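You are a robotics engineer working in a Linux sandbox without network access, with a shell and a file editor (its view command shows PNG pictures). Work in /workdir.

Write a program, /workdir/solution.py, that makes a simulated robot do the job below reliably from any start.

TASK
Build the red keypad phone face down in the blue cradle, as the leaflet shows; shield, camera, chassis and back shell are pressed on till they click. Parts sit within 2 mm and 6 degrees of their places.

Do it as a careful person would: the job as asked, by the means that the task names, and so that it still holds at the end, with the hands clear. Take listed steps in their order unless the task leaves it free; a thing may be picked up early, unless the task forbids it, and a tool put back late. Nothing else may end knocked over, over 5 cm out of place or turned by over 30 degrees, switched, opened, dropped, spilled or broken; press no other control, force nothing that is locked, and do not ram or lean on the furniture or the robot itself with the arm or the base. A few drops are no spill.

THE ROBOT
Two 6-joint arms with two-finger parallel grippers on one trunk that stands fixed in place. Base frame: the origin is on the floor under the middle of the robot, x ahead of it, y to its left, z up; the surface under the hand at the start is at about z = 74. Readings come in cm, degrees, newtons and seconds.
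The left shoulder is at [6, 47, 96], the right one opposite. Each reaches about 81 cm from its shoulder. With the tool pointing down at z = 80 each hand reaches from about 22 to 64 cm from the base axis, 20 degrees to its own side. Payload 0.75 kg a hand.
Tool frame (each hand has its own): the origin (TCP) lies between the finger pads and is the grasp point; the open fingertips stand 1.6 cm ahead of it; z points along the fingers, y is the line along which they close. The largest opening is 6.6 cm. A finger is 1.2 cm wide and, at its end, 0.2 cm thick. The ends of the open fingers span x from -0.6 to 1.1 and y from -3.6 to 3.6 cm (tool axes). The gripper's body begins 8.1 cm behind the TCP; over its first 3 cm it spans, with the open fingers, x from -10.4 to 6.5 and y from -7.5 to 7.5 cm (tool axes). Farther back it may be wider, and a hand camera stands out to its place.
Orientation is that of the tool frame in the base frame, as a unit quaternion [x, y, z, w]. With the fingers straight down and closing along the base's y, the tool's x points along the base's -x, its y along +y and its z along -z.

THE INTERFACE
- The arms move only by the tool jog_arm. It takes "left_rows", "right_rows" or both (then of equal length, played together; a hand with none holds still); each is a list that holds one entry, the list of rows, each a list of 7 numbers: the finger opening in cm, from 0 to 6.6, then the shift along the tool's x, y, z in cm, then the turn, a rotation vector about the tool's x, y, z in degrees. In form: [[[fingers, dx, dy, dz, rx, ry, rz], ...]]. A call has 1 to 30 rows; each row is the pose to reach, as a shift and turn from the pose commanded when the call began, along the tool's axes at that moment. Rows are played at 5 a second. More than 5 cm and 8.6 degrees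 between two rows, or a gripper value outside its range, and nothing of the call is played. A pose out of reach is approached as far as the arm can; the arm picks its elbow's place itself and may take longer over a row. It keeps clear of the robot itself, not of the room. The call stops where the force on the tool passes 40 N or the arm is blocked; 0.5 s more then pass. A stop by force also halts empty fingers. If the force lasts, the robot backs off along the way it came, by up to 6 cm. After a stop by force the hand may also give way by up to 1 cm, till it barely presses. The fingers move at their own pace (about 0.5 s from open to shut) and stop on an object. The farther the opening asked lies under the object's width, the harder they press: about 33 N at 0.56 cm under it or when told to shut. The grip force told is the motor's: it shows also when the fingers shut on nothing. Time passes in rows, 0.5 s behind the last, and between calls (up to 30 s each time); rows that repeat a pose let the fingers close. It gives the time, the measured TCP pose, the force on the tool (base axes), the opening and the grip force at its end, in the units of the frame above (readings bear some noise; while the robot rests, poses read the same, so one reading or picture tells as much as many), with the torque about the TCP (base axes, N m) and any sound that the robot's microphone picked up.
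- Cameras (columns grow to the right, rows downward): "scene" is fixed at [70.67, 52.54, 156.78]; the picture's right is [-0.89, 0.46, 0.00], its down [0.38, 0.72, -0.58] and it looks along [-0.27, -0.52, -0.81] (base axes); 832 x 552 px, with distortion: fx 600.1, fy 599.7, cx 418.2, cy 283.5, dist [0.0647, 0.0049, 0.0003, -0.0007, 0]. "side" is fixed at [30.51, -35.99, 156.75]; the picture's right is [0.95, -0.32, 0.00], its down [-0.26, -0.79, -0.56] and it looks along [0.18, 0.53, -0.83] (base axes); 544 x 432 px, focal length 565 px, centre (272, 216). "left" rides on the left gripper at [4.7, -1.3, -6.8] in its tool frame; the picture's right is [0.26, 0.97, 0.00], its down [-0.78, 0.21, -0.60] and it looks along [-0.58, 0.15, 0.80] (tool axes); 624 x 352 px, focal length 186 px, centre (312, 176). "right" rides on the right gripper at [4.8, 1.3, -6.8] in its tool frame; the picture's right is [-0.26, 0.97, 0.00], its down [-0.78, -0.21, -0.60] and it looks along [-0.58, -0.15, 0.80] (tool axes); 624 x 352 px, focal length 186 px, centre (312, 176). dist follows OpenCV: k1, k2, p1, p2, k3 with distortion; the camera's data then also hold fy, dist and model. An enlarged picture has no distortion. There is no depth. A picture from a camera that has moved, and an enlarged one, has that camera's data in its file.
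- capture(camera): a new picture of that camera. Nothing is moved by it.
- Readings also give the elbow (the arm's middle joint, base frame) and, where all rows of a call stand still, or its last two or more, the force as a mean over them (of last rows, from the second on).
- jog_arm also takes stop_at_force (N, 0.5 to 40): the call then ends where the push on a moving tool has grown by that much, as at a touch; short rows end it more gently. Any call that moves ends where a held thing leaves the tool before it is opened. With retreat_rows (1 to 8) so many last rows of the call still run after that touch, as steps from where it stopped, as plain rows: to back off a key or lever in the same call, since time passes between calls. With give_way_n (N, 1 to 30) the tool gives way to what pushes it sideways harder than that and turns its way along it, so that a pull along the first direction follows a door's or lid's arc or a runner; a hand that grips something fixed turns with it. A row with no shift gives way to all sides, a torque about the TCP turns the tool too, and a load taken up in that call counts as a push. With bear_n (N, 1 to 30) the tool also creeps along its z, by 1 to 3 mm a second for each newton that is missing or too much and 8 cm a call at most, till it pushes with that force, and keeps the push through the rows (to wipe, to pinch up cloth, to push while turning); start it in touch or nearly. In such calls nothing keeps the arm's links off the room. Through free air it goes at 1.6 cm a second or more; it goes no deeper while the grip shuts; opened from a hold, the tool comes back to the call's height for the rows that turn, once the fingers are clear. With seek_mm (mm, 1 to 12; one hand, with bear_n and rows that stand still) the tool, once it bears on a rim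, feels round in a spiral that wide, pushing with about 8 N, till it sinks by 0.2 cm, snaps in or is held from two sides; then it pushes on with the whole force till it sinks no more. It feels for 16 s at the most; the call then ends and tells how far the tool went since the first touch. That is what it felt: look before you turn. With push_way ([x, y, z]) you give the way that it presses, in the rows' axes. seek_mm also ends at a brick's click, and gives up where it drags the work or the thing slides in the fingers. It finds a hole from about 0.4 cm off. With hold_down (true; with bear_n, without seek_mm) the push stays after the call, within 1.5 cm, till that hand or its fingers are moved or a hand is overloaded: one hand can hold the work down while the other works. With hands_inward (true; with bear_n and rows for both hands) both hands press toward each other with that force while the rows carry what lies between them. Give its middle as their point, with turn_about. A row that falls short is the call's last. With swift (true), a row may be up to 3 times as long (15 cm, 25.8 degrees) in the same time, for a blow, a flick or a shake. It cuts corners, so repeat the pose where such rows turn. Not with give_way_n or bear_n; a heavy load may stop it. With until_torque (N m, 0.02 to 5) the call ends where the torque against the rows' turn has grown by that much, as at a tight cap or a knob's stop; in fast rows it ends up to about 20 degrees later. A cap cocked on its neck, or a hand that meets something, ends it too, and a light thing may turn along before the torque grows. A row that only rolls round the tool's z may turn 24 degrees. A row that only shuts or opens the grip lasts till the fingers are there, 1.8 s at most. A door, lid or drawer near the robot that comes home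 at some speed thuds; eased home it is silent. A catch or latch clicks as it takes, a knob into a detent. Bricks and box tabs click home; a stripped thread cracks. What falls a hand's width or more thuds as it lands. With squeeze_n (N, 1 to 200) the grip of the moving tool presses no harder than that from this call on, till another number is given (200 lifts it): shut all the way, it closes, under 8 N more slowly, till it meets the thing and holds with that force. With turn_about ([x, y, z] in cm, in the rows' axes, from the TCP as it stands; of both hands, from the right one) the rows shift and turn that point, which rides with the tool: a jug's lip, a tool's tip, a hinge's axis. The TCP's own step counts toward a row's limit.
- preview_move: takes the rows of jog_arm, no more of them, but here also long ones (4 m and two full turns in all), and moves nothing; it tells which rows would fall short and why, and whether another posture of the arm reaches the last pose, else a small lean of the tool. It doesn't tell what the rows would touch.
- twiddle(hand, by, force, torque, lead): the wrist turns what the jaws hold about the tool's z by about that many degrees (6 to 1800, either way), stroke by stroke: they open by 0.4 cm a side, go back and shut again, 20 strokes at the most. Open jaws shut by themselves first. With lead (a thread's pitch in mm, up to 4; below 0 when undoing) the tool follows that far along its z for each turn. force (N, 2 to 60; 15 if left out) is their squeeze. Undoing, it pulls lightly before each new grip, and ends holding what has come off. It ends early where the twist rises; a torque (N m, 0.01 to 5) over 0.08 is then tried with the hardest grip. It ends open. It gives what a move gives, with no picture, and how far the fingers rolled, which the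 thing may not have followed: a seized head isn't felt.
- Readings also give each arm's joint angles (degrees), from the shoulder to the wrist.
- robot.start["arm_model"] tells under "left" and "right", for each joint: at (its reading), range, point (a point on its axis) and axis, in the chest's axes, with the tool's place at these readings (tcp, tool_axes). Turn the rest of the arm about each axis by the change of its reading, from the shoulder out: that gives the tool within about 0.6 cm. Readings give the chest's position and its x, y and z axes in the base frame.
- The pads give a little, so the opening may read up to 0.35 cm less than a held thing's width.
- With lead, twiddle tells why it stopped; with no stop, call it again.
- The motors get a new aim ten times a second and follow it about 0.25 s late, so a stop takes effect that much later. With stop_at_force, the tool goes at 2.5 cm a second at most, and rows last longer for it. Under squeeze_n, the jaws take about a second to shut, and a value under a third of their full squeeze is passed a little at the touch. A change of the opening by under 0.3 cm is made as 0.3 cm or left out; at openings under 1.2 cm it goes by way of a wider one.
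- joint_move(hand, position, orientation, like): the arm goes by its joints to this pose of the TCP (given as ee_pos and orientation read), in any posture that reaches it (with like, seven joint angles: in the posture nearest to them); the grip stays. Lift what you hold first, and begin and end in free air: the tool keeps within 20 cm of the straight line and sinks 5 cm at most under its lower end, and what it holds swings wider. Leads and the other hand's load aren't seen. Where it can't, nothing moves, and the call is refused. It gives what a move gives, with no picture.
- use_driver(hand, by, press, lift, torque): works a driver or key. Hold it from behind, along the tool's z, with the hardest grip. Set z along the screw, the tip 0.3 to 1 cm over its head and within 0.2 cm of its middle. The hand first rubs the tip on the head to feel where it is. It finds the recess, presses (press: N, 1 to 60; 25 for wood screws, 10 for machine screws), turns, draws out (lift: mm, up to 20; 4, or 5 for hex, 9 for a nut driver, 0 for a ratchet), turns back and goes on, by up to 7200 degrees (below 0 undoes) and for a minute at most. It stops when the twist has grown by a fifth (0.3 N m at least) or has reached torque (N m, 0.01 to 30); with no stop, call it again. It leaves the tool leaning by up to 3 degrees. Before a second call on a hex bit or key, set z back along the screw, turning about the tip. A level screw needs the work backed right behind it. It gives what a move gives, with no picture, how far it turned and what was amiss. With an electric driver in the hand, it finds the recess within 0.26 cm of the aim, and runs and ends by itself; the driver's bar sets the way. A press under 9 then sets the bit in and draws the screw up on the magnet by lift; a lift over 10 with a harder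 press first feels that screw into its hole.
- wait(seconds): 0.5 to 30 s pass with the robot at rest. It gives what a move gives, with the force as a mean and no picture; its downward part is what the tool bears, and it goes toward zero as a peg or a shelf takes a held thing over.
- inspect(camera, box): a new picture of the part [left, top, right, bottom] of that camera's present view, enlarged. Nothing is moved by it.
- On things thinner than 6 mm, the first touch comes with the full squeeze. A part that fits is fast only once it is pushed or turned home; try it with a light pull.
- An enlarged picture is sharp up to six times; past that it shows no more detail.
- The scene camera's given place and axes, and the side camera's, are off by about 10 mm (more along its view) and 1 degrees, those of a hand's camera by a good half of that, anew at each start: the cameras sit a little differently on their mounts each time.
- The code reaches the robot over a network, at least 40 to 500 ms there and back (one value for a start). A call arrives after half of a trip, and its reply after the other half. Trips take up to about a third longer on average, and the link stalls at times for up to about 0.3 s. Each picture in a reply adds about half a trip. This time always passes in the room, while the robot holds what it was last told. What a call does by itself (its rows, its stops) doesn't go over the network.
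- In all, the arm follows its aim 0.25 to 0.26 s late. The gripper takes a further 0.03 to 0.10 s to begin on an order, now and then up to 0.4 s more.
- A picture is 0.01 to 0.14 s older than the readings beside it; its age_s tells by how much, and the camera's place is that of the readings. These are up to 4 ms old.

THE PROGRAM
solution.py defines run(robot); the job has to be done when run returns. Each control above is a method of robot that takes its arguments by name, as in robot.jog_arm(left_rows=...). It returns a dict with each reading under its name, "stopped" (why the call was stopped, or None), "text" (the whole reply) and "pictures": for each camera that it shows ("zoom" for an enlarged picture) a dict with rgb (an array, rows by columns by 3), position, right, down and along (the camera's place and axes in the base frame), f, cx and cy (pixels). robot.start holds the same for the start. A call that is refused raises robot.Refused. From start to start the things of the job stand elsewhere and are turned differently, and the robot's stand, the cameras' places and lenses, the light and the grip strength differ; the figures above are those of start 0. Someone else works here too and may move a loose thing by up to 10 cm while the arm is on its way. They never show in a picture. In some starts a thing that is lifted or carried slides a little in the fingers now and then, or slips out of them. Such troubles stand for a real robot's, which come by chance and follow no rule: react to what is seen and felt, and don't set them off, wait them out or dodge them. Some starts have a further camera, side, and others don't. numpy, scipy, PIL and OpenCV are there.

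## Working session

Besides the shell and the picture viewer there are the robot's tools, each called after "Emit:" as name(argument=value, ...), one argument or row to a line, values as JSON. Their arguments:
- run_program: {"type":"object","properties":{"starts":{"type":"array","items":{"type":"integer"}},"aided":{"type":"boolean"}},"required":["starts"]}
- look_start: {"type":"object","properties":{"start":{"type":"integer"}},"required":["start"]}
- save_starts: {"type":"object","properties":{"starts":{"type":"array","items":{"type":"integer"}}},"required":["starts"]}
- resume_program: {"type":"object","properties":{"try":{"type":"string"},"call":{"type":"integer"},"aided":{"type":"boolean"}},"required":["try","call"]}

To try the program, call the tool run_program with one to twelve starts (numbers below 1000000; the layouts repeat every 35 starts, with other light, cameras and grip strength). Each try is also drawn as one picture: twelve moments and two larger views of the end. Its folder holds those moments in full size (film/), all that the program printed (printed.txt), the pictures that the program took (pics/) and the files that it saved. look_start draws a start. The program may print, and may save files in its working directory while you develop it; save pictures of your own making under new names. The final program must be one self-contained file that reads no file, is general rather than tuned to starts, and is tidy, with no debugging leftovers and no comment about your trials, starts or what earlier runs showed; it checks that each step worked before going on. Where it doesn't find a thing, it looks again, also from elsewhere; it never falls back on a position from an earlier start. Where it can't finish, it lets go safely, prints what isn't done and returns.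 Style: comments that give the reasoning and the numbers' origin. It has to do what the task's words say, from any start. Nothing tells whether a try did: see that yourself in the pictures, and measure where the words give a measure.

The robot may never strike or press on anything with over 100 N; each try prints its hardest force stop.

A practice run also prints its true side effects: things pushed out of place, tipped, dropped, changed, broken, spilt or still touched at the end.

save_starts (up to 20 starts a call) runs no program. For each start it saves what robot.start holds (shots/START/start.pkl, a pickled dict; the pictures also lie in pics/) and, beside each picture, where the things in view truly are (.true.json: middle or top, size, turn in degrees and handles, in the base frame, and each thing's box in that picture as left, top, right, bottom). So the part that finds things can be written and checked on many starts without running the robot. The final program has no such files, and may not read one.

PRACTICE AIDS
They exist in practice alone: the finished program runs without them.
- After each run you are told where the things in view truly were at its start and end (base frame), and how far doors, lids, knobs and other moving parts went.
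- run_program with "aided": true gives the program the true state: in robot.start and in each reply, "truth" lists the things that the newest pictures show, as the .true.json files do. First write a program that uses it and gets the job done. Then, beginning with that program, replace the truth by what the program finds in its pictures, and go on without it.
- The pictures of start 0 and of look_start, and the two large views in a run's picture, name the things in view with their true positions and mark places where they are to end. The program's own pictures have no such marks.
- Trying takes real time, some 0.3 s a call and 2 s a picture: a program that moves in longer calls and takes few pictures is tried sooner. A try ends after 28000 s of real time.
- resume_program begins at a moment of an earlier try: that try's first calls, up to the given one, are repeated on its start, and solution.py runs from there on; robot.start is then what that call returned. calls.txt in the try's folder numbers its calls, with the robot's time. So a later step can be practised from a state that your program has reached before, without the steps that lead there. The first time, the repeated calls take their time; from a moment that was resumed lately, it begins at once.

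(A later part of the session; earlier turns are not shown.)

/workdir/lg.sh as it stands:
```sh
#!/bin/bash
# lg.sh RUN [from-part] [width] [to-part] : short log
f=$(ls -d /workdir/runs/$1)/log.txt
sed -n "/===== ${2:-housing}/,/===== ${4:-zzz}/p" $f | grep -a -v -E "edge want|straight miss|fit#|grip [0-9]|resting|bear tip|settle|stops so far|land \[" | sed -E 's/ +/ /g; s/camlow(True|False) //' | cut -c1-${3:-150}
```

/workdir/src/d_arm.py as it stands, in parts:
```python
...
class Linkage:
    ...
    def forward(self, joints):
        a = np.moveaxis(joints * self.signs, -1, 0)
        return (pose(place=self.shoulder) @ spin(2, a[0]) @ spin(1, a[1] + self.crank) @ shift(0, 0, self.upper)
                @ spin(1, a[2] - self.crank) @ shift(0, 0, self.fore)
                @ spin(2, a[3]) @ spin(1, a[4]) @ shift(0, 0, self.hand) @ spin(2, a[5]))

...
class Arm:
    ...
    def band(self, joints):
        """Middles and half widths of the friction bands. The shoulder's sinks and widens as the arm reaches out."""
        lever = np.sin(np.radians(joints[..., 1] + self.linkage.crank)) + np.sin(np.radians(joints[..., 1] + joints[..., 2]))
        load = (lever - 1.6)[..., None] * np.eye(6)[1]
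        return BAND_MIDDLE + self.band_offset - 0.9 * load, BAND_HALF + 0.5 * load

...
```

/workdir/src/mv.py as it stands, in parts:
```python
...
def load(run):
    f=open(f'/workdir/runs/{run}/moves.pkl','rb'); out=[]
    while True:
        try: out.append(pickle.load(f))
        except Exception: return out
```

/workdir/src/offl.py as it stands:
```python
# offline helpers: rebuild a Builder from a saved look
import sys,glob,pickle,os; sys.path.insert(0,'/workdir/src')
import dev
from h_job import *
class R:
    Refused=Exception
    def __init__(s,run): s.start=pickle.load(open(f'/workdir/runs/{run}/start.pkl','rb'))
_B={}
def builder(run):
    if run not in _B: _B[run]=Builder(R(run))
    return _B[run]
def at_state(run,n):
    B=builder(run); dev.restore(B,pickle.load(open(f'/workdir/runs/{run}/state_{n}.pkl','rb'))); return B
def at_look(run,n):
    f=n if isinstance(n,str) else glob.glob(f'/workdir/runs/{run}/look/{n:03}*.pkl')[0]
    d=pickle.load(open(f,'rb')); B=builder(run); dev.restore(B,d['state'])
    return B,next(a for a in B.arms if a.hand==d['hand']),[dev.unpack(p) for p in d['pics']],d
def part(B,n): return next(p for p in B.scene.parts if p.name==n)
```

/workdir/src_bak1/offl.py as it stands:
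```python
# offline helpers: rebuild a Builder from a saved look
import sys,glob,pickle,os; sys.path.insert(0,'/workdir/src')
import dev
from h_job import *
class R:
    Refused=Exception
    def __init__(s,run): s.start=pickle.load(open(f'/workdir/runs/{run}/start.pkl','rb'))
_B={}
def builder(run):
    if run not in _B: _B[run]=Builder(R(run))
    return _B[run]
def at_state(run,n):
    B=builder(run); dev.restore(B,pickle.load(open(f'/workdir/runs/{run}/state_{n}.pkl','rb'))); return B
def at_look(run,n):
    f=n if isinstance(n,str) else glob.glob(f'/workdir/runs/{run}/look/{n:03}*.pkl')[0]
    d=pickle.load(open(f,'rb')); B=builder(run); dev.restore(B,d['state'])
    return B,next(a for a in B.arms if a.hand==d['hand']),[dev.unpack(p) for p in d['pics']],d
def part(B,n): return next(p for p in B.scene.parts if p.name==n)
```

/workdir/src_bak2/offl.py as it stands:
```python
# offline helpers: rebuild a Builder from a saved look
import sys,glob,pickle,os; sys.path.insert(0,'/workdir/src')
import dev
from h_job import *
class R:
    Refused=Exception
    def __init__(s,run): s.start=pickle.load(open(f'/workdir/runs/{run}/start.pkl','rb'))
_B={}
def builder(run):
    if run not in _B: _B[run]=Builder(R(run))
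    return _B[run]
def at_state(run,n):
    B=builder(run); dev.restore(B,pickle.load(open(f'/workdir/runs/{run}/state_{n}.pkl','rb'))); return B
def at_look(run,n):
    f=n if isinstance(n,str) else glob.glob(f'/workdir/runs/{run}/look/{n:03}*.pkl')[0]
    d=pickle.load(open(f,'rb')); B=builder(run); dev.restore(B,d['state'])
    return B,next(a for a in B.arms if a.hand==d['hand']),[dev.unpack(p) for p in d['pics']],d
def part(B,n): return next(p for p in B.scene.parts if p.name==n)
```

```bash
cd /workdir && sed -n '/===== board/,$p' runs/032_start14/log.txt | head -75 | grep -a -v -E "straight miss" | sed -E 's/ +/ /g' | cut -c1-165
```

```text
[340 434] ===== board
[340 434] PICK board (6.52 -9.99 1.12 h0.0 t0.2) right lean20 camlowFalse room15.2 tip [-0.07 0. 0.27] z0.10 w1.82
[344 447] fit#162 r agr0.76 inn [-0. 0.02 0.03 0.02 -0.06 0.16] board0.82
[347 450] fit#163 r agr0.70 inn [-0. -0. 0.02 0.03 -0.02 -0.01] board0.78
[348 452] edge want [-0.06 0.03 -0.71] miss [-0.34 -0.12 -0.11] F [-4.4, -3.4, 0.5]
[349 454] edge want [ 0.34 0.12 -0.29] miss [0.02 0.02 0.1 ] F [-5.2, -6.4, 0.4]
[350 455] edge want [-0.02 -0.02 -0.3 ] miss [0.09 0.1 0.08] F [1.6, 1.9, 0.5]
[351 456] edge want [-0.09 -0.1 -0.08] miss [0.06 0.06 0.06] F [-2.4, -1.5, 3.1]
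[352 458] edge want [-0.06 -0.06 -0.06] miss [0.04 0.01 0.08] F [-1.9, -2.5, 2.4]
[353 458] edge want [-0.04 -0.01 -0.08] miss [0.05 0.01 0.08] F [-1.0, -1.7, 2.4]
[354 459] edge want [-0.05 -0.01 -0.08] miss [0.05 0.02 0.07] F [2.5, 3.2, 4.1]
[356 463] grip 0.0 gap 1.73 force 12.0 moved [-0.14 0.01 0. ]
[359 465] fit#164 r agr0.63 inn [ 0.02 0. -0.06 0.07 0.02 -0.05] board0.81 grip [-0.25 -0.01 -0.1 -0.14 0.06 -0.3 ]
[359 465] picked True True gap 1.73 vs plan [ 0.18 -0.01 0.06 -0.04 0.17 -0.33]
[359 465] PUT board (0.11 0.03 2.02 h-0.4 t0.2) True room3.4
[362 468] fit#165 r agr0.76 inn [-0.01 0.02 0.04 0. -0.03 0.05] housi0.86 board0.81 grip [ 0. -0. 0. -0.27 -0.06 0.07]
[365 471] fit#166 r agr0.74 inn [ 0.03 -0. -0.02 0.01 0.06 -0.01] housi0.83 board0.81 grip [ 0. -0. -0. -0.2 0. 0.09]
[366 474] edge want [-0.01 0.03 -0.41] miss [-0.04 0.1 0.39] F [3.6, 5.0, -1.2]
[367 475] edge want [ 0.04 -0.1 -0.64] miss [-0.07 0.04 -0.09] F [4.9, 7.4, -1.2]
[369 475] fit#167 r agr0.74 inn [-0.01 -0.02 0.01 -0.03 -0.03 -0. ] housi0.85 board0.79 grip [ 0. 0.01 -0.01 0.02 0.07 -0.18]
[370 477] edge want [-0.11 -0.04 -0.14] miss [-0.1 0.02 0.15] F [-2.7, -2.7, -0.8]
[371 478] edge want [ 0.1 -0.02 -0.32] miss [-0.16 -0.03 -0.2 ] F [3.6, 8.9, -0.3]
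[372 479] edge want [0.16 0.03 0.2 ] miss [-0.16 -0.05 -0.24] F [-3.9, -2.6, -0.8]
[373 480] edge want [0.16 0.05 0.24] miss [-0.12 0.1 0.08] F [-6.2, -6.6, -0.8]
[374 481] edge want [ 0.12 -0.1 -0.08] miss [-0.11 0.12 0.06] F [1.3, 5.9, 1.1]
[375 482] edge want [ 0.11 -0.12 -0.06] miss [-0.12 0.11 0.07] F [-1.5, -0.5, -0.9]
[376 483] edge want [ 0.12 -0.11 -0.07] miss [-0.12 0.12 0.08] F [-0.8, 1.7, -1.0]
[377 484] edge want [ 0.12 -0.12 -0.08] miss [-0.12 0.12 0.1 ] F [-2.2, 0.5, -1.7]
[378 485] edge want [ 0.12 -0.12 -0.28] miss [-0.11 0.13 0.3 ] F [-1.9, 1.1, -1.0]
[379 486] edge want [ 0.11 -0.13 -0.42] miss [-0.11 0.18 0.33] F [1.6, 4.7, 5.0]
[380 487] edge want [ 0.11 -0.18 -0.33] miss [-0.1 0.17 0.3 ] F [1.6, 5.1, 5.5]
[381 488] edge want [ 0.1 -0.17 -0.32] miss [-0.1 0.16 0.31] F [-4.5, -2.0, 2.4]
[381 488] land CAUGHT [-0.1 0.16 0.27]
[384 490] fit#168 r agr0.74 inn [-0.01 0.03 0.02 -0.02 -0.03 0.03] housi0.85 board0.80 grip [-0.01 -0.01 -0.01 0.25 0.01 -0.73]
[385 492] edge want [-0.15 0.01 -0.44] miss [-0. 0.08 0.4 ] F [0.5, 1.6, 1.0]
[386 493] edge want [ 0. -0.08 -0.57] miss [ 0.13 -0.02 0.13] F [0.8, 3.3, 1.9]
[387 494] edge want [-0.13 0.02 -0.13] miss [ 0.18 -0.01 0.01] F [1.1, 0.2, 2.4]
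[388 495] edge want [-0.18 0.01 -0.01] miss [ 0.17 -0.01 0. ] F [-2.7, -4.1, 2.4]
[389 496] edge want [-0.17 0.01 -0. ] miss [ 0.16 -0.01 0. ] F [-0.7, -3.5, 2.9]
[390 497] edge want [-0.16 0.01 -0. ] miss [ 0.15 -0. 0. ] F [-0.2, -2.7, 3.6]
[391 498] edge want [-0.15 0. -0. ] miss [ 0.14 -0. 0. ] F [0.0, -3.8, 3.6]
[392 498] edge want [-0.14 0. -0. ] miss [ 0.13 -0. 0. ] F [-1.0, -1.8, 2.1]
[393 500] edge want [-0.13 0. -0.18] miss [0.13 0.01 0.17] F [3.6, 4.2, 3.6]
[394 500] edge want [-0.13 -0.01 -0.29] miss [0.14 0.03 0.27] F [1.9, 2.3, 3.2]
[395 501] edge want [-0.14 -0.03 -0.27] miss [0.16 0.05 0.26] F [2.3, 2.1, 2.6]
[396 502] edge want [-0.16 -0.05 -0.28] miss [0.15 0.06 0.24] F [2.6, 3.9, 2.5]
[396 502] land CAUGHT [0.15 0.06 0.2 ]
[399 504] fit#169 r agr0.73 inn [ 0.02 -0. -0.02 0.02 0.04 -0.03] housi0.82 board0.80 grip [ 0.01 0.01 -0. 0.06 0.33 0.03]
[400 507] edge want [-0.25 -0.13 -0.74] miss [-0.06 -0.02 -0.02] F [6.2, 8.9, -1.3]
[401 508] edge want [ 0.06 0.02 -0.15] miss [-0.07 -0.02 0.1 ] F [0.0, 1.2, -1.8]
[402 509] edge want [ 0.07 0.02 -0.1 ] miss [0.11 0. 0.11] F [4.5, 6.3, -2.4]
[403 510] edge want [-0.11 -0. -0.11] miss [0.08 0.04 0.09] F [5.0, 6.8, -0.9]
[404 511] edge want [-0.08 -0.04 -0.09] miss [0.09 0.03 0.07] F [5.4, 7.4, 0.2]
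[405 512] edge want [-0.09 -0.03 -0.07] miss [0.09 0.02 0.07] F [6.2, 7.5, -1.3]
[406 513] edge want [-0.09 -0.02 -0.07] miss [0.09 0.02 0.07] F [5.7, 7.7, -1.6]
[407 514] edge want [-0.09 -0.02 -0.07] miss [0.08 0.01 0.08] F [5.0, 7.3, -1.2]
[408 515] edge want [-0.08 -0.01 -0.26] miss [0.18 0.02 0.15] F [8.0, 8.7, 0.1]
[409 516] edge want [-0.18 -0.02 -0.27] miss [0.19 0.02 0.18] F [5.8, 6.6, 3.1]
[410 517] edge want [-0.19 -0.02 -0.18] miss [0.19 0.03 0.19] F [4.7, 6.8, 2.8]
[411 518] edge want [-0.19 -0.03 -0.21] miss [0.19 0.03 0.21] F [5.0, 6.0, 1.6]
[411 518] land CAUGHT [0.19 0.03 0.17]
[413 520] grip 2.67 gap 2.72 force 0.0 moved [-0.16 0.06 0.01]
[416 525] grip 4.37 gap 4.32 force 0.0 moved [-0.02 -0.02 0.12]
[418 525] fit#170 r agr0.74 inn [-0. -0. 0. 0.03 0.06 0. ] housi0.80 micro0.63 board0.79
[418 525] fit#171 r agr0.66 inn [ 0. -0. -0. -0. -0.04 0. ] housi0.65 micro0.59 board0.63
[418 525] settle board was [ 0.31 -0.08 0.2 5.86 -0.24 -0.85] 0.79 kept
[418 525] put done True False (0.38 -0.05 2.23 h-0.8 t5.8) off [ 0.31 -0.08 0.2 5.86 -0.24 -0.85]
[418 525] hunt board
[420 528] fit#172 r agr0.56 inn [-0.01 -0.02 -0.04 0.05 -0.1 -0. ] housi0.47 keypa0.20 micro0.61
```

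```bash
cd /workdir && cat src/mv.py; cat > /tmp/m1.py <<'EOF'
from offl import *
import sys
def moves(run):
    f=open(f'/workdir/runs/{run}/moves.pkl','rb'); out=[]
    while True:
        try: out.append(pickle.load(f))
        except EOFError: return out
if __name__=='__main__':
    run,a,b=sys.argv[1],int(sys.argv[2]),int(sys.argv[3]); B=builder(run)
    for m in moves(run):
        if a<=m['call']<=b:
            arm=next(x for x in B.arms if x.hand==m['hand']); L=arm.linkage; arm.band_offset=m['band']; mid,half=arm.band(m['before'])
            print(m['call'],m['why'][:4],len(m['cmds']),'dcmd',(L.forward(m['cmds'][-1])-L.forward(m['cmd0']))[:3,3],'lag/half',((m['cmds'][-1]-m['before']-mid)/half).round(1),'moved',m['after']-m['before'])
    print(m['before'],half)
EOF
cp /tmp/m1.py src/m1.py; ./py src/m1.py 032_start14 364 408
```

```text
import pickle,numpy as np
np.set_printoptions(precision=2,suppress=True,linewidth=220)
def load(run):
    f=open(f'/workdir/runs/{run}/moves.pkl','rb'); out=[]
    while True:
        try: out.append(pickle.load(f))
        except Exception: return out
366 edge 2 dcmd [-0.13  0.16 -0.45] lag/half [ 1.2 -1.   3.  -3.4 -7.   3.1] moved [ 0.08 -0.61  1.34 -0.1  -1.3   0.63]
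367 edge 4 dcmd [-0.07 -0.11 -0.83] lag/half [ 0.8 -0.6  3.7 -4.8 -8.1  3. ] moved [-0.01  0.02  1.42 -0.22 -1.61  0.56]
370 edge 1 dcmd [0.05 0.09 0.09] lag/half [ 1.3 -0.8  1.5 -1.6 -1.3  1. ] moved [ 0.12 -0.71  1.38  0.02 -0.71  0.27]
371 edge 4 dcmd [ 0.28 -0.36 -0.67] lag/half [-1.2 -0.5  2.3 -2.8 -5.8  0.6] moved [-0.01  0.02  0.98 -0.09 -1.09  0.13]
372 edge 1 dcmd [0.08 0.08 0.01] lag/half [-1.3 -0.2 -1.7 -1.4  1.6 -0.7] moved [-0.02 -0.05  0.18 -0.01 -0.15 -0.08]
373 edge 1 dcmd [ 0.01  0.02 -0.13] lag/half [-1.2 -0.  -1.8 -1.5  1.9 -0.2] moved [-0.   -0.02 -0.59  0.21  0.37 -0.23]
374 edge 1 dcmd [-0.05 -0.1  -0.02] lag/half [-1.3 -0.4  1.4 -3.1 -2.   1. ] moved [ 0.01  0.13 -0.22  0.    0.11  0.09]
375 edge 1 dcmd [-0.   -0.01  0.22] lag/half [-1.3 -0.6  1.3 -2.9 -1.5  0.4] moved [ 0.   -0.06  0.11 -0.01 -0.04  0.02]
376 edge 1 dcmd [-0.01 -0.01 -0.05] lag/half [-1.3 -0.6  1.4 -3.  -1.9  0.5] moved [ 0.01  0.02 -0.07  0.01  0.04 -0.01]
377 edge 1 dcmd [0.   0.   0.03] lag/half [-1.3 -0.6  1.4 -3.1 -1.9  0.5] moved [ 0.   -0.02 -0.    0.    0.02 -0.01]
378 edge 2 dcmd [-0.03 -0.03 -0.33] lag/half [-1.3 -0.5  2.3 -3.9 -4.4  1.3] moved [-0.02 -0.09  0.15  0.05 -0.16 -0.01]
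379 edge 2 dcmd [-0.03 -0.03 -0.3 ] lag/half [-1.1 -0.4  3.  -5.2 -6.   2.1] moved [ 0.11 -0.14  0.55 -0.39 -0.63  0.31]
380 edge 1 dcmd [-0.02 -0.03 -0.13] lag/half [-1.7 -0.3  2.4 -2.3 -4.2  1.4] moved [ 0.02 -0.09  0.26 -0.14 -0.23  0.02]
381 edge 1 dcmd [-0.02 -0.02 -0.12] lag/half [-1.8 -0.2  2.3 -1.5 -4.1  1.6] moved [-0.01 -0.02  0.06 -0.01 -0.04  0.01]
382 foll 5 dcmd [-0.14 -0.15 -0.34] lag/half [-1.6  1.3 -5.6  3.7 13.4 -2.6] moved [-0.23  0.42 -2.17  0.5   2.61 -0.66]
385 edge 2 dcmd [-0.31  0.13 -0.33] lag/half [ 1.3  0.6  2.6 -1.1 -4.8  2.7] moved [ 0.14 -0.38  0.85 -0.01 -0.67  0.44]
386 edge 3 dcmd [ 0.29 -0.33 -0.47] lag/half [-1.3  0.7  3.2 -1.6 -6.7  0.9] moved [-0.21  0.02  0.81  0.03 -1.07 -0.03]
387 edge 2 dcmd [-0.4   0.25 -0.17] lag/half [ 1.8  0.8  1.4 -3.2 -1.5  3.1] moved [ 0.07 -0.06  0.45 -0.4  -0.59  0.49]
388 edge 1 dcmd [-0.01  0.05  0.13] lag/half [ 1.6  0.9 -0.2  0.2  2.3  0.9] moved [ 0.04 -0.07  0.19 -0.14 -0.15  0.13]
389 edge 1 dcmd [-0.03  0.    0.03] lag/half [ 1.6  0.9 -0.1  1.3  2.2  0.5] moved [ 0.03  0.13 -0.26 -0.05  0.26  0.1 ]
390 edge 1 dcmd [0.03 0.04 0.07] lag/half [ 1.4  0.9 -0.7  2.1  2.2 -0.2] moved [ 0.01  0.01 -0.02 -0.    0.02  0.01]
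391 edge 1 dcmd [0.   0.   0.01] lag/half [ 1.3  0.8 -0.7  2.   2.2 -0.3] moved [ 0.01 -0.02  0.04 -0.01 -0.02  0.02]
392 edge 1 dcmd [-0.01 -0.01 -0.01] lag/half [ 1.3  0.8 -0.6  2.   2.1 -0.2] moved [ 0.01 -0.02  0.04 -0.01 -0.02  0.02]
393 edge 2 dcmd [-0.08 -0.09 -0.36] lag/half [ 1.3  0.8  1.5  0.8 -1.8  1. ] moved [ 0.01  0.07 -0.12 -0.01  0.07  0.11]
394 edge 1 dcmd [-0.   -0.02 -0.15] lag/half [ 1.3  0.8  2.   0.5 -3.1  0.9] moved [-0.01  0.    0.04  0.04 -0.12  0.12]
395 edge 1 dcmd [ 0.01 -0.    0.  ] lag/half [ 1.3  0.8  1.9  0.2 -2.5  0.4] moved [-0.01  0.12 -0.22  0.02  0.09 -0.04]
396 edge 1 dcmd [0.01 0.02 0.06] lag/half [ 1.3  0.7  2.   0.3 -2.2  0.3] moved [ 0.01  0.05 -0.02 -0.01 -0.02  0.02]
397 foll 5 dcmd [0.55 0.51 3.59] lag/half [ 0.3 -0.9 -3.6  5.  10.9 -5.4] moved [ 0.   -0.23 -1.61  0.7   2.08 -1.23]
400 edge 4 dcmd [-0.23 -0.06 -0.75] lag/half [ 1.4 -1.3  6.1 -2.4 -9.9  2.9] moved [ 0.13 -0.39  2.21 -0.14 -1.57  0.67]
401 edge 2 dcmd [-0.03 -0.   -0.35] lag/half [ 0.9 -0.9  1.8 -2.  -4.   1.2] moved [ 0.02 -0.21  0.56 -0.11 -0.49  0.08]
402 edge 2 dcmd [ 0.34 -0.27 -0.07] lag/half [-1.2 -0.9  1.5 -0.6 -3.4 -0.3] moved [-0.2   0.05 -0.11  0.2  -0.29 -0.11]
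403 edge 2 dcmd [-0.35  0.25 -0.14] lag/half [ 1.6 -0.7  1.5 -2.7 -1.5  1.9] moved [ 0.08  0.02  0.02 -0.14 -0.07  0.14]
404 edge 1 dcmd [ 0.   -0.    0.05] lag/half [ 1.2 -0.8  1.4 -1.5 -0.8  1.3] moved [-0.01  0.01  0.03 -0.   -0.03 -0.  ]
405 edge 1 dcmd [ 0.   -0.01  0.1 ] lag/half [ 1.3 -0.9  1.3 -1.4 -0.2  1.1] moved [-0.01 -0.03  0.07 -0.   -0.03  0.01]
406 edge 1 dcmd [-0.   -0.01  0.01] lag/half [ 1.3 -0.8  1.3 -1.5 -0.2  1.1] moved [0. 0. 0. 0. 0. 0.]
407 edge 1 dcmd [-0.   -0.    0.01] lag/half [ 1.3 -0.8  1.3 -1.6 -0.1  1.1] moved [ 0.   -0.06  0.11 -0.01 -0.04  0.02]
408 edge 3 dcmd [-0.03 -0.02 -0.54] lag/half [ 1.4 -0.6  2.1 -2.7 -3.5  2.2] moved [ 0.06 -0.07  0.49 -0.52 -0.66  0.54]
[  60.83   47.01   72.09  -39.82   50.39 -105.43] [0.21 1.29 0.45 0.12 0.2  0.26]
```

```bash
cd /workdir && ./lg.sh 032_start1 camera 200 zzz | head -32; grep -a -E "^\[(67[0-9]|68[01]) .*(fit#|settle)" runs/032_start1/log.txt | cut -c1-170
```

```text
[529 653] ===== camera
[529 653] PICK camera (5.41 -24.72 0.42 h2.0 t0.1) right lean16 room28.2 tip [-0. -0.12 0.33] z0.19 w1.20
[549 675] picked True True gap 1.13 vs plan [-0.01 0.06 -0.03 -0.23 0.26 0.51]
[549 675] PUT camera (4.72 -0.07 2.13 h0.0 t0.1) True room3.5
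[576 703] put done True True (4.74 -0.02 2.16 h1.7 t0.3) off [ 0.01 0.11 0.01 0.06 -0.07 2.28]
[576 703] PRESS camera
[579 710] refind camera [ 0.02 -0.01 0.14 0.91 0.73 -0.53]
[595 732] pressed [0, 1] off [-0.04 -0.02 0. 0.05 0.08 4.69]
[595 732] PRESS camera
[603 744] TEXT heard: snap
[609 750] pressed [0, 2] off [-0.03 -0.01 -0. 0.06 0.08 5.15]
[609 750] ===== buzzer
[609 750] PICK buzzer (-2.81 -12.24 0.44 h-1.1 t1.0) right lean1 room27.4 tip [-0.02 0.01 0.15] z0.15 w1.20
[627 776] picked True True gap 1.08 vs plan [ 0.04 -0. -0.02 0.34 0.18 0.13]
[627 776] PUT buzzer (-4.74 -1.34 2.15 h-0.1 t0.4) True room14.5
[645 793] land CAUGHT [0.12 0.11 0.15]
[660 807] land CAUGHT [0.14 0.17 0.2 ]
[675 821] put done True True (-4.74 -1.32 2.12 h-1.1 t0.1) off [ 0.02 0. -0. -0.08 -0. 0. ]
[675 821] confirm
[679 825] ORIENT board (-0.05 -0.04 2.03 h-0.2 t0.1) -> (-0.03 -0.27 2.02 h89.7 t0.1)
[679 825] CHECK FAILED board 0.20386566190288155
[681 825] confirmed board:False[ 0. -0.23 -0.05] buzzer:False[-5.99 3.68 0.02]
[681 825] ===== board
[681 825] hunt board
[684 833] find board False (-0.03 -0.27 2.02 h89.7 t0.1)
[688 850] find board False (-0.03 -0.27 2.02 h89.7 t0.1)
[691 858] find board False (-0.03 -0.27 2.02 h89.7 t0.1)
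[694 870] find board False (-0.03 -0.27 2.02 h89.7 t0.1)
[697 878] find board False (-0.03 -0.27 2.02 h89.7 t0.1)
[701 894] find board False (-0.03 -0.27 2.02 h89.7 t0.1)
[705 904] find board False (-0.03 -0.27 2.02 h89.7 t0.1)
[709 912] find board False (-0.03 -0.27 2.02 h89.7 t0.1)
[675 821]    fit#229 r agr0.76 inn [-0.01  0.   -0.02 -0.16  0.15  0.02] housi0.73 micro0.82 board0.76 shiel0.84 buzze0.81
[675 821]     fit#230 r agr0.76 inn [-0.    0.01  0.01 -0.01  0.02  0.01] housi0.73 micro0.82 board0.76 shiel0.84 buzze0.81
[675 821]    settle buzzer was [-0.02  0.02  0.08 -0.09  0.34  0.  ] 0.81 now 0.81
[677 825]  fit#231 r agr0.75 inn [ 0.01 -0.01 -0.02  0.08 -0.02  0.02] housi0.77 board0.71
[679 825]   fit#232 r agr0.73 inn [-0.01 -0.02  0.02  0.08 -0.01  0.03] housi0.73 board0.74
[679 825]    fit#233 r agr0.44 inn [ 0.03 -0.01  0.03  0.05  0.03  0.02] housi0.51 displ0.29 board0.20
[679 825]    fit#234 r agr0.45 inn [ 0.02 -0.    0.01  0.02  0.03 -0.01] housi0.53 displ0.29 board0.21
[679 825]   settle board was [ 0.05 -0.23 -0.05 -0.22 -0.16 89.92] 0.20 kept
[681 825]   fit#235 r agr0.48 inn [ 0.02  0.01  0.   -0.03  0.08 -0.  ] housi0.64 displ0.38
[681 825]   fit#236 r agr0.48 inn [ 0.02  0.02  0.   -0.05  0.1   0.01] housi0.63 displ0.38
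```

```bash
cd /workdir && sed -n '/===== keypad/,$p' runs/032_start20/log.txt | head -64 | grep -a -v -E "straight miss" | sed -E 's/ +/ /g' | cut -c1-165
```

```text
[235 310] ===== keypad
[235 310] PICK keypad (-6.02 10.02 1.09 h0.0 t0.1) left lean28 camlowFalse room23.1 tip [-0.83 0. 0.51] z0.28 w4.40
[241 328] fit#117 l agr0.77 inn [ 0.02 -0.03 0.04 0.04 0.22 0.01] keypa0.86
[244 330] fit#118 l agr0.77 inn [-0. -0. 0.01 0.03 0.03 -0.01] keypa0.86
[245 332] edge want [ 0.01 0.09 -0.83] miss [ 0.06 -0.17 0.28] F [0.2, 0.2, 1.6]
[246 334] edge want [-0.06 0.17 -0.68] miss [-0.07 0.07 -0.19] F [0.3, -1.2, 1.3]
[247 335] edge want [ 0.07 -0.07 -0.01] miss [-0.01 0.07 -0.08] F [0.7, 0.1, 1.6]
[248 336] edge want [ 0.01 -0.07 0.08] miss [-0.04 0.14 -0.11] F [-2.6, 3.9, 1.3]
[249 337] edge want [ 0.04 -0.14 0.11] miss [-0.03 0.03 -0.02] F [-2.5, 4.7, 2.1]
[251 340] grip 0.0 gap 4.32 force 12.3 moved [ 0.03 -0.1 0.08]
[254 342] fit#119 l agr0.69 inn [-0.02 0.02 -0.07 -0.07 -0.02 0.02] keypa0.85 grip [ 0.09 0.02 0.02 0.36 -0.42 0.56]
[254 342] picked True True gap 4.32 vs plan [-0.11 0.03 0.01 -0.8 -0.79 0.22]
[254 342] PUT keypad (-2.94 -0.03 1.43 h0.1 t0.3) True room5.1
[257 345] fit#120 l agr0.74 inn [ 0.03 -0.02 0.06 -0.03 0.07 -0.04] housi0.73 keypa0.85 grip [ 0. -0. -0.01 -0.05 -0.1 -0.06]
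[262 351] fit#121 l agr0.75 inn [-0.02 -0.02 0.01 0.06 0.11 0.06] housi0.71 keypa0.85 grip [ 0. -0. -0. -0.01 -0. -0.02]
[263 353] edge want [-0.03 0.06 -0.35] miss [-0.1 0.01 -0.36] F [1.8, -3.9, -0.4]
[264 354] edge want [ 0.1 -0.01 0.11] miss [-0.09 0.04 -0.16] F [-3.4, 6.5, 1.0]
[265 354] edge want [ 0.09 -0.04 0.16] miss [-0.07 0.04 -0.14] F [-3.5, 6.8, 0.6]
[267 354] fit#122 l agr0.74 inn [ 0. 0.02 -0.02 -0.02 -0.06 -0.02] housi0.68 keypa0.85 grip [ 0. -0. -0. 0.01 0.05 0.02]
[268 356] edge want [ 0.08 -0.11 -0.03] miss [-0.12 -0.01 -0.01] F [-4.3, 8.5, 1.2]
[269 358] edge want [ 0.12 0.01 -0.16] miss [-0.01 -0.11 0.06] F [0.5, -1.9, 1.1]
[270 359] edge want [ 0.01 0.11 -0.06] miss [ 0.03 0.01 -0.06] F [-1.4, 0.9, 0.7]
[271 360] edge want [-0.03 -0.01 -0.12] miss [-0. 0.1 -0.03] F [2.3, -3.4, 2.6]
[272 361] edge want [ 0. -0.1 -0.09] miss [ 0.02 0.04 -0. ] F [1.2, -4.4, 7.1]
[272 361] land [ 0.02 0.04 -0.02]
[274 368] grip 5.22 gap 4.7 force 0.0 moved [-0.01 -0.05 -0. ]
[277 372] grip 6.6 gap 6.61 force 0.1 moved [0. 0.03 0.25]
[279 372] fit#123 l agr0.49 inn [ 0.09 0.01 0.01 -0.01 0.17 -0.18] housi0.07 keypa0.43
[279 372] fit#124 l agr0.49 inn [ 0.11 0.01 0.01 -0.01 0.27 -0.25] housi0.08 keypa0.44
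[279 372] fit#125 l agr0.53 inn [-0.03 -0. -0.02 -0.04 -0.05 0.07] housi0.10 keypa0.42
[279 372] settle keypad was [-0.31 -0.04 0.25 3.59 2.42 -7.13] 0.44 kept
[279 372] CHECK FAILED keypad 0.4423293805033809
[279 372] put done True False (-3.26 -0.08 1.68 h-7.0 t4.5) off [-0.31 -0.04 0.25 3.59 2.42 -7.13]
[279 372] hunt keypad
[281 379] fit#126 l agr0.63 inn [-0.05 -0.04 0.01 -0.02 -0.17 0.16] 
[282 379] resting keypad [-2.86 0.82 1.39] 3.00(-3.24 1.20 1.88 h175.0 t9.3) 2.30(-3.23 1.12 2.03 h172.6 t0.0) 2.09(-2.96 1.23 1.80 h80.6 t0.0)
[282 379] resting keypad [-3.22 1.16 2.15] 3.04(-3.18 1.19 1.88 h-7.1 t4.2) 2.72(-3.22 1.22 1.87 h172.8 t7.8) 2.30(-3.37 1.18 2.44 h-7.6 t0.0)
[282 379] fit#129 l agr0.64 inn [-0. 0.03 -0. -0.03 -0.04 0. ] 
[282 379] fit#130 l agr0.66 inn [-0. 0.03 0. -0.01 -0.04 -0. ] 
[282 379] find keypad True (-3.19 1.21 1.83 h-6.8 t4.3)
[282 379] PICK keypad (-3.19 1.21 1.83 h-6.8 t4.3) right lean13 camlowFalse room6.9 tip [-0.46 0. 0.44] z0.32 w4.40
[288 398] fit#131 r agr0.64 inn [ 0.07 0.01 0.03 -0. 0.19 -0.08] housi0.11 keypa0.67
[291 401] fit#132 r agr0.65 inn [-0.02 0.01 -0. 0.02 0.06 0.05] housi0.11 keypa0.66
[292 403] edge want [-0.11 -0.2 -1.03] miss [-0.02 -0.08 0.21] F [-0.3, 0.9, 0.9]
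[293 405] edge want [ 0.02 0.08 -0.61] miss [-0.09 -0.17 -0.3 ] F [0.7, 1.0, 0.8]
[294 406] edge want [0.09 0.17 0.1 ] miss [-0.12 -0.08 -0.2 ] F [-5.2, -7.7, 1.1]
[295 407] edge want [0.12 0.08 0.2 ] miss [-0. 0.07 -0.09] F [-2.4, -3.4, -0.3]
[296 408] edge want [ 0. -0.07 0.09] miss [-0.02 0.03 0.03] F [-4.4, -4.8, 0.0]
[298 412] grip 0.0 gap 0.0 force 0.0 moved [0.15 0.06 0.12]
[298 412] picked False True gap 0.0
[298 412] PICK keypad (-3.17 1.22 1.81 h-6.9 t4.1) right lean13 camlowTrue room6.6 tip [-0.45 0. 0.43] z0.30 w4.40
[300 414] grip 0.5 gap 0.58 force 0.0 moved [-0.01 0.01 -0. ]
[305 424] fit#133 r agr0.35 inn [ 0.13 -0.01 0.04 0.26 0.01 0.02] housi0.05 keypa0.15
[305 424] fit#134 r agr0.35 inn [ 0.13 -0.01 0.04 0.27 0.04 0.02] housi0.05 keypa0.16
[305 424] LOOK FAILED
[305 424] CHECK FAILED keypad 0.6625904321589174
```

```bash
cd /workdir; wc -l src/[a-h]_*.py; ls runs | tail -20
```

```text
   213 src/a_geometry.py
   185 src/b_models.py
   172 src/c_vision.py
   299 src/d_arm.py
   142 src/e_space.py
   353 src/f_scene.py
   257 src/g_plan.py
   349 src/h_job.py
  1970 total
026_start10
026_start11
026_start2
026_start23
026_start35
026_start4
027_start11
028_start11
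029_start11
031_start16
032_start1
032_start14
032_start18
032_start20
032_start21
032_start25
032_start32
032_start33
032_start6
032_start8
```

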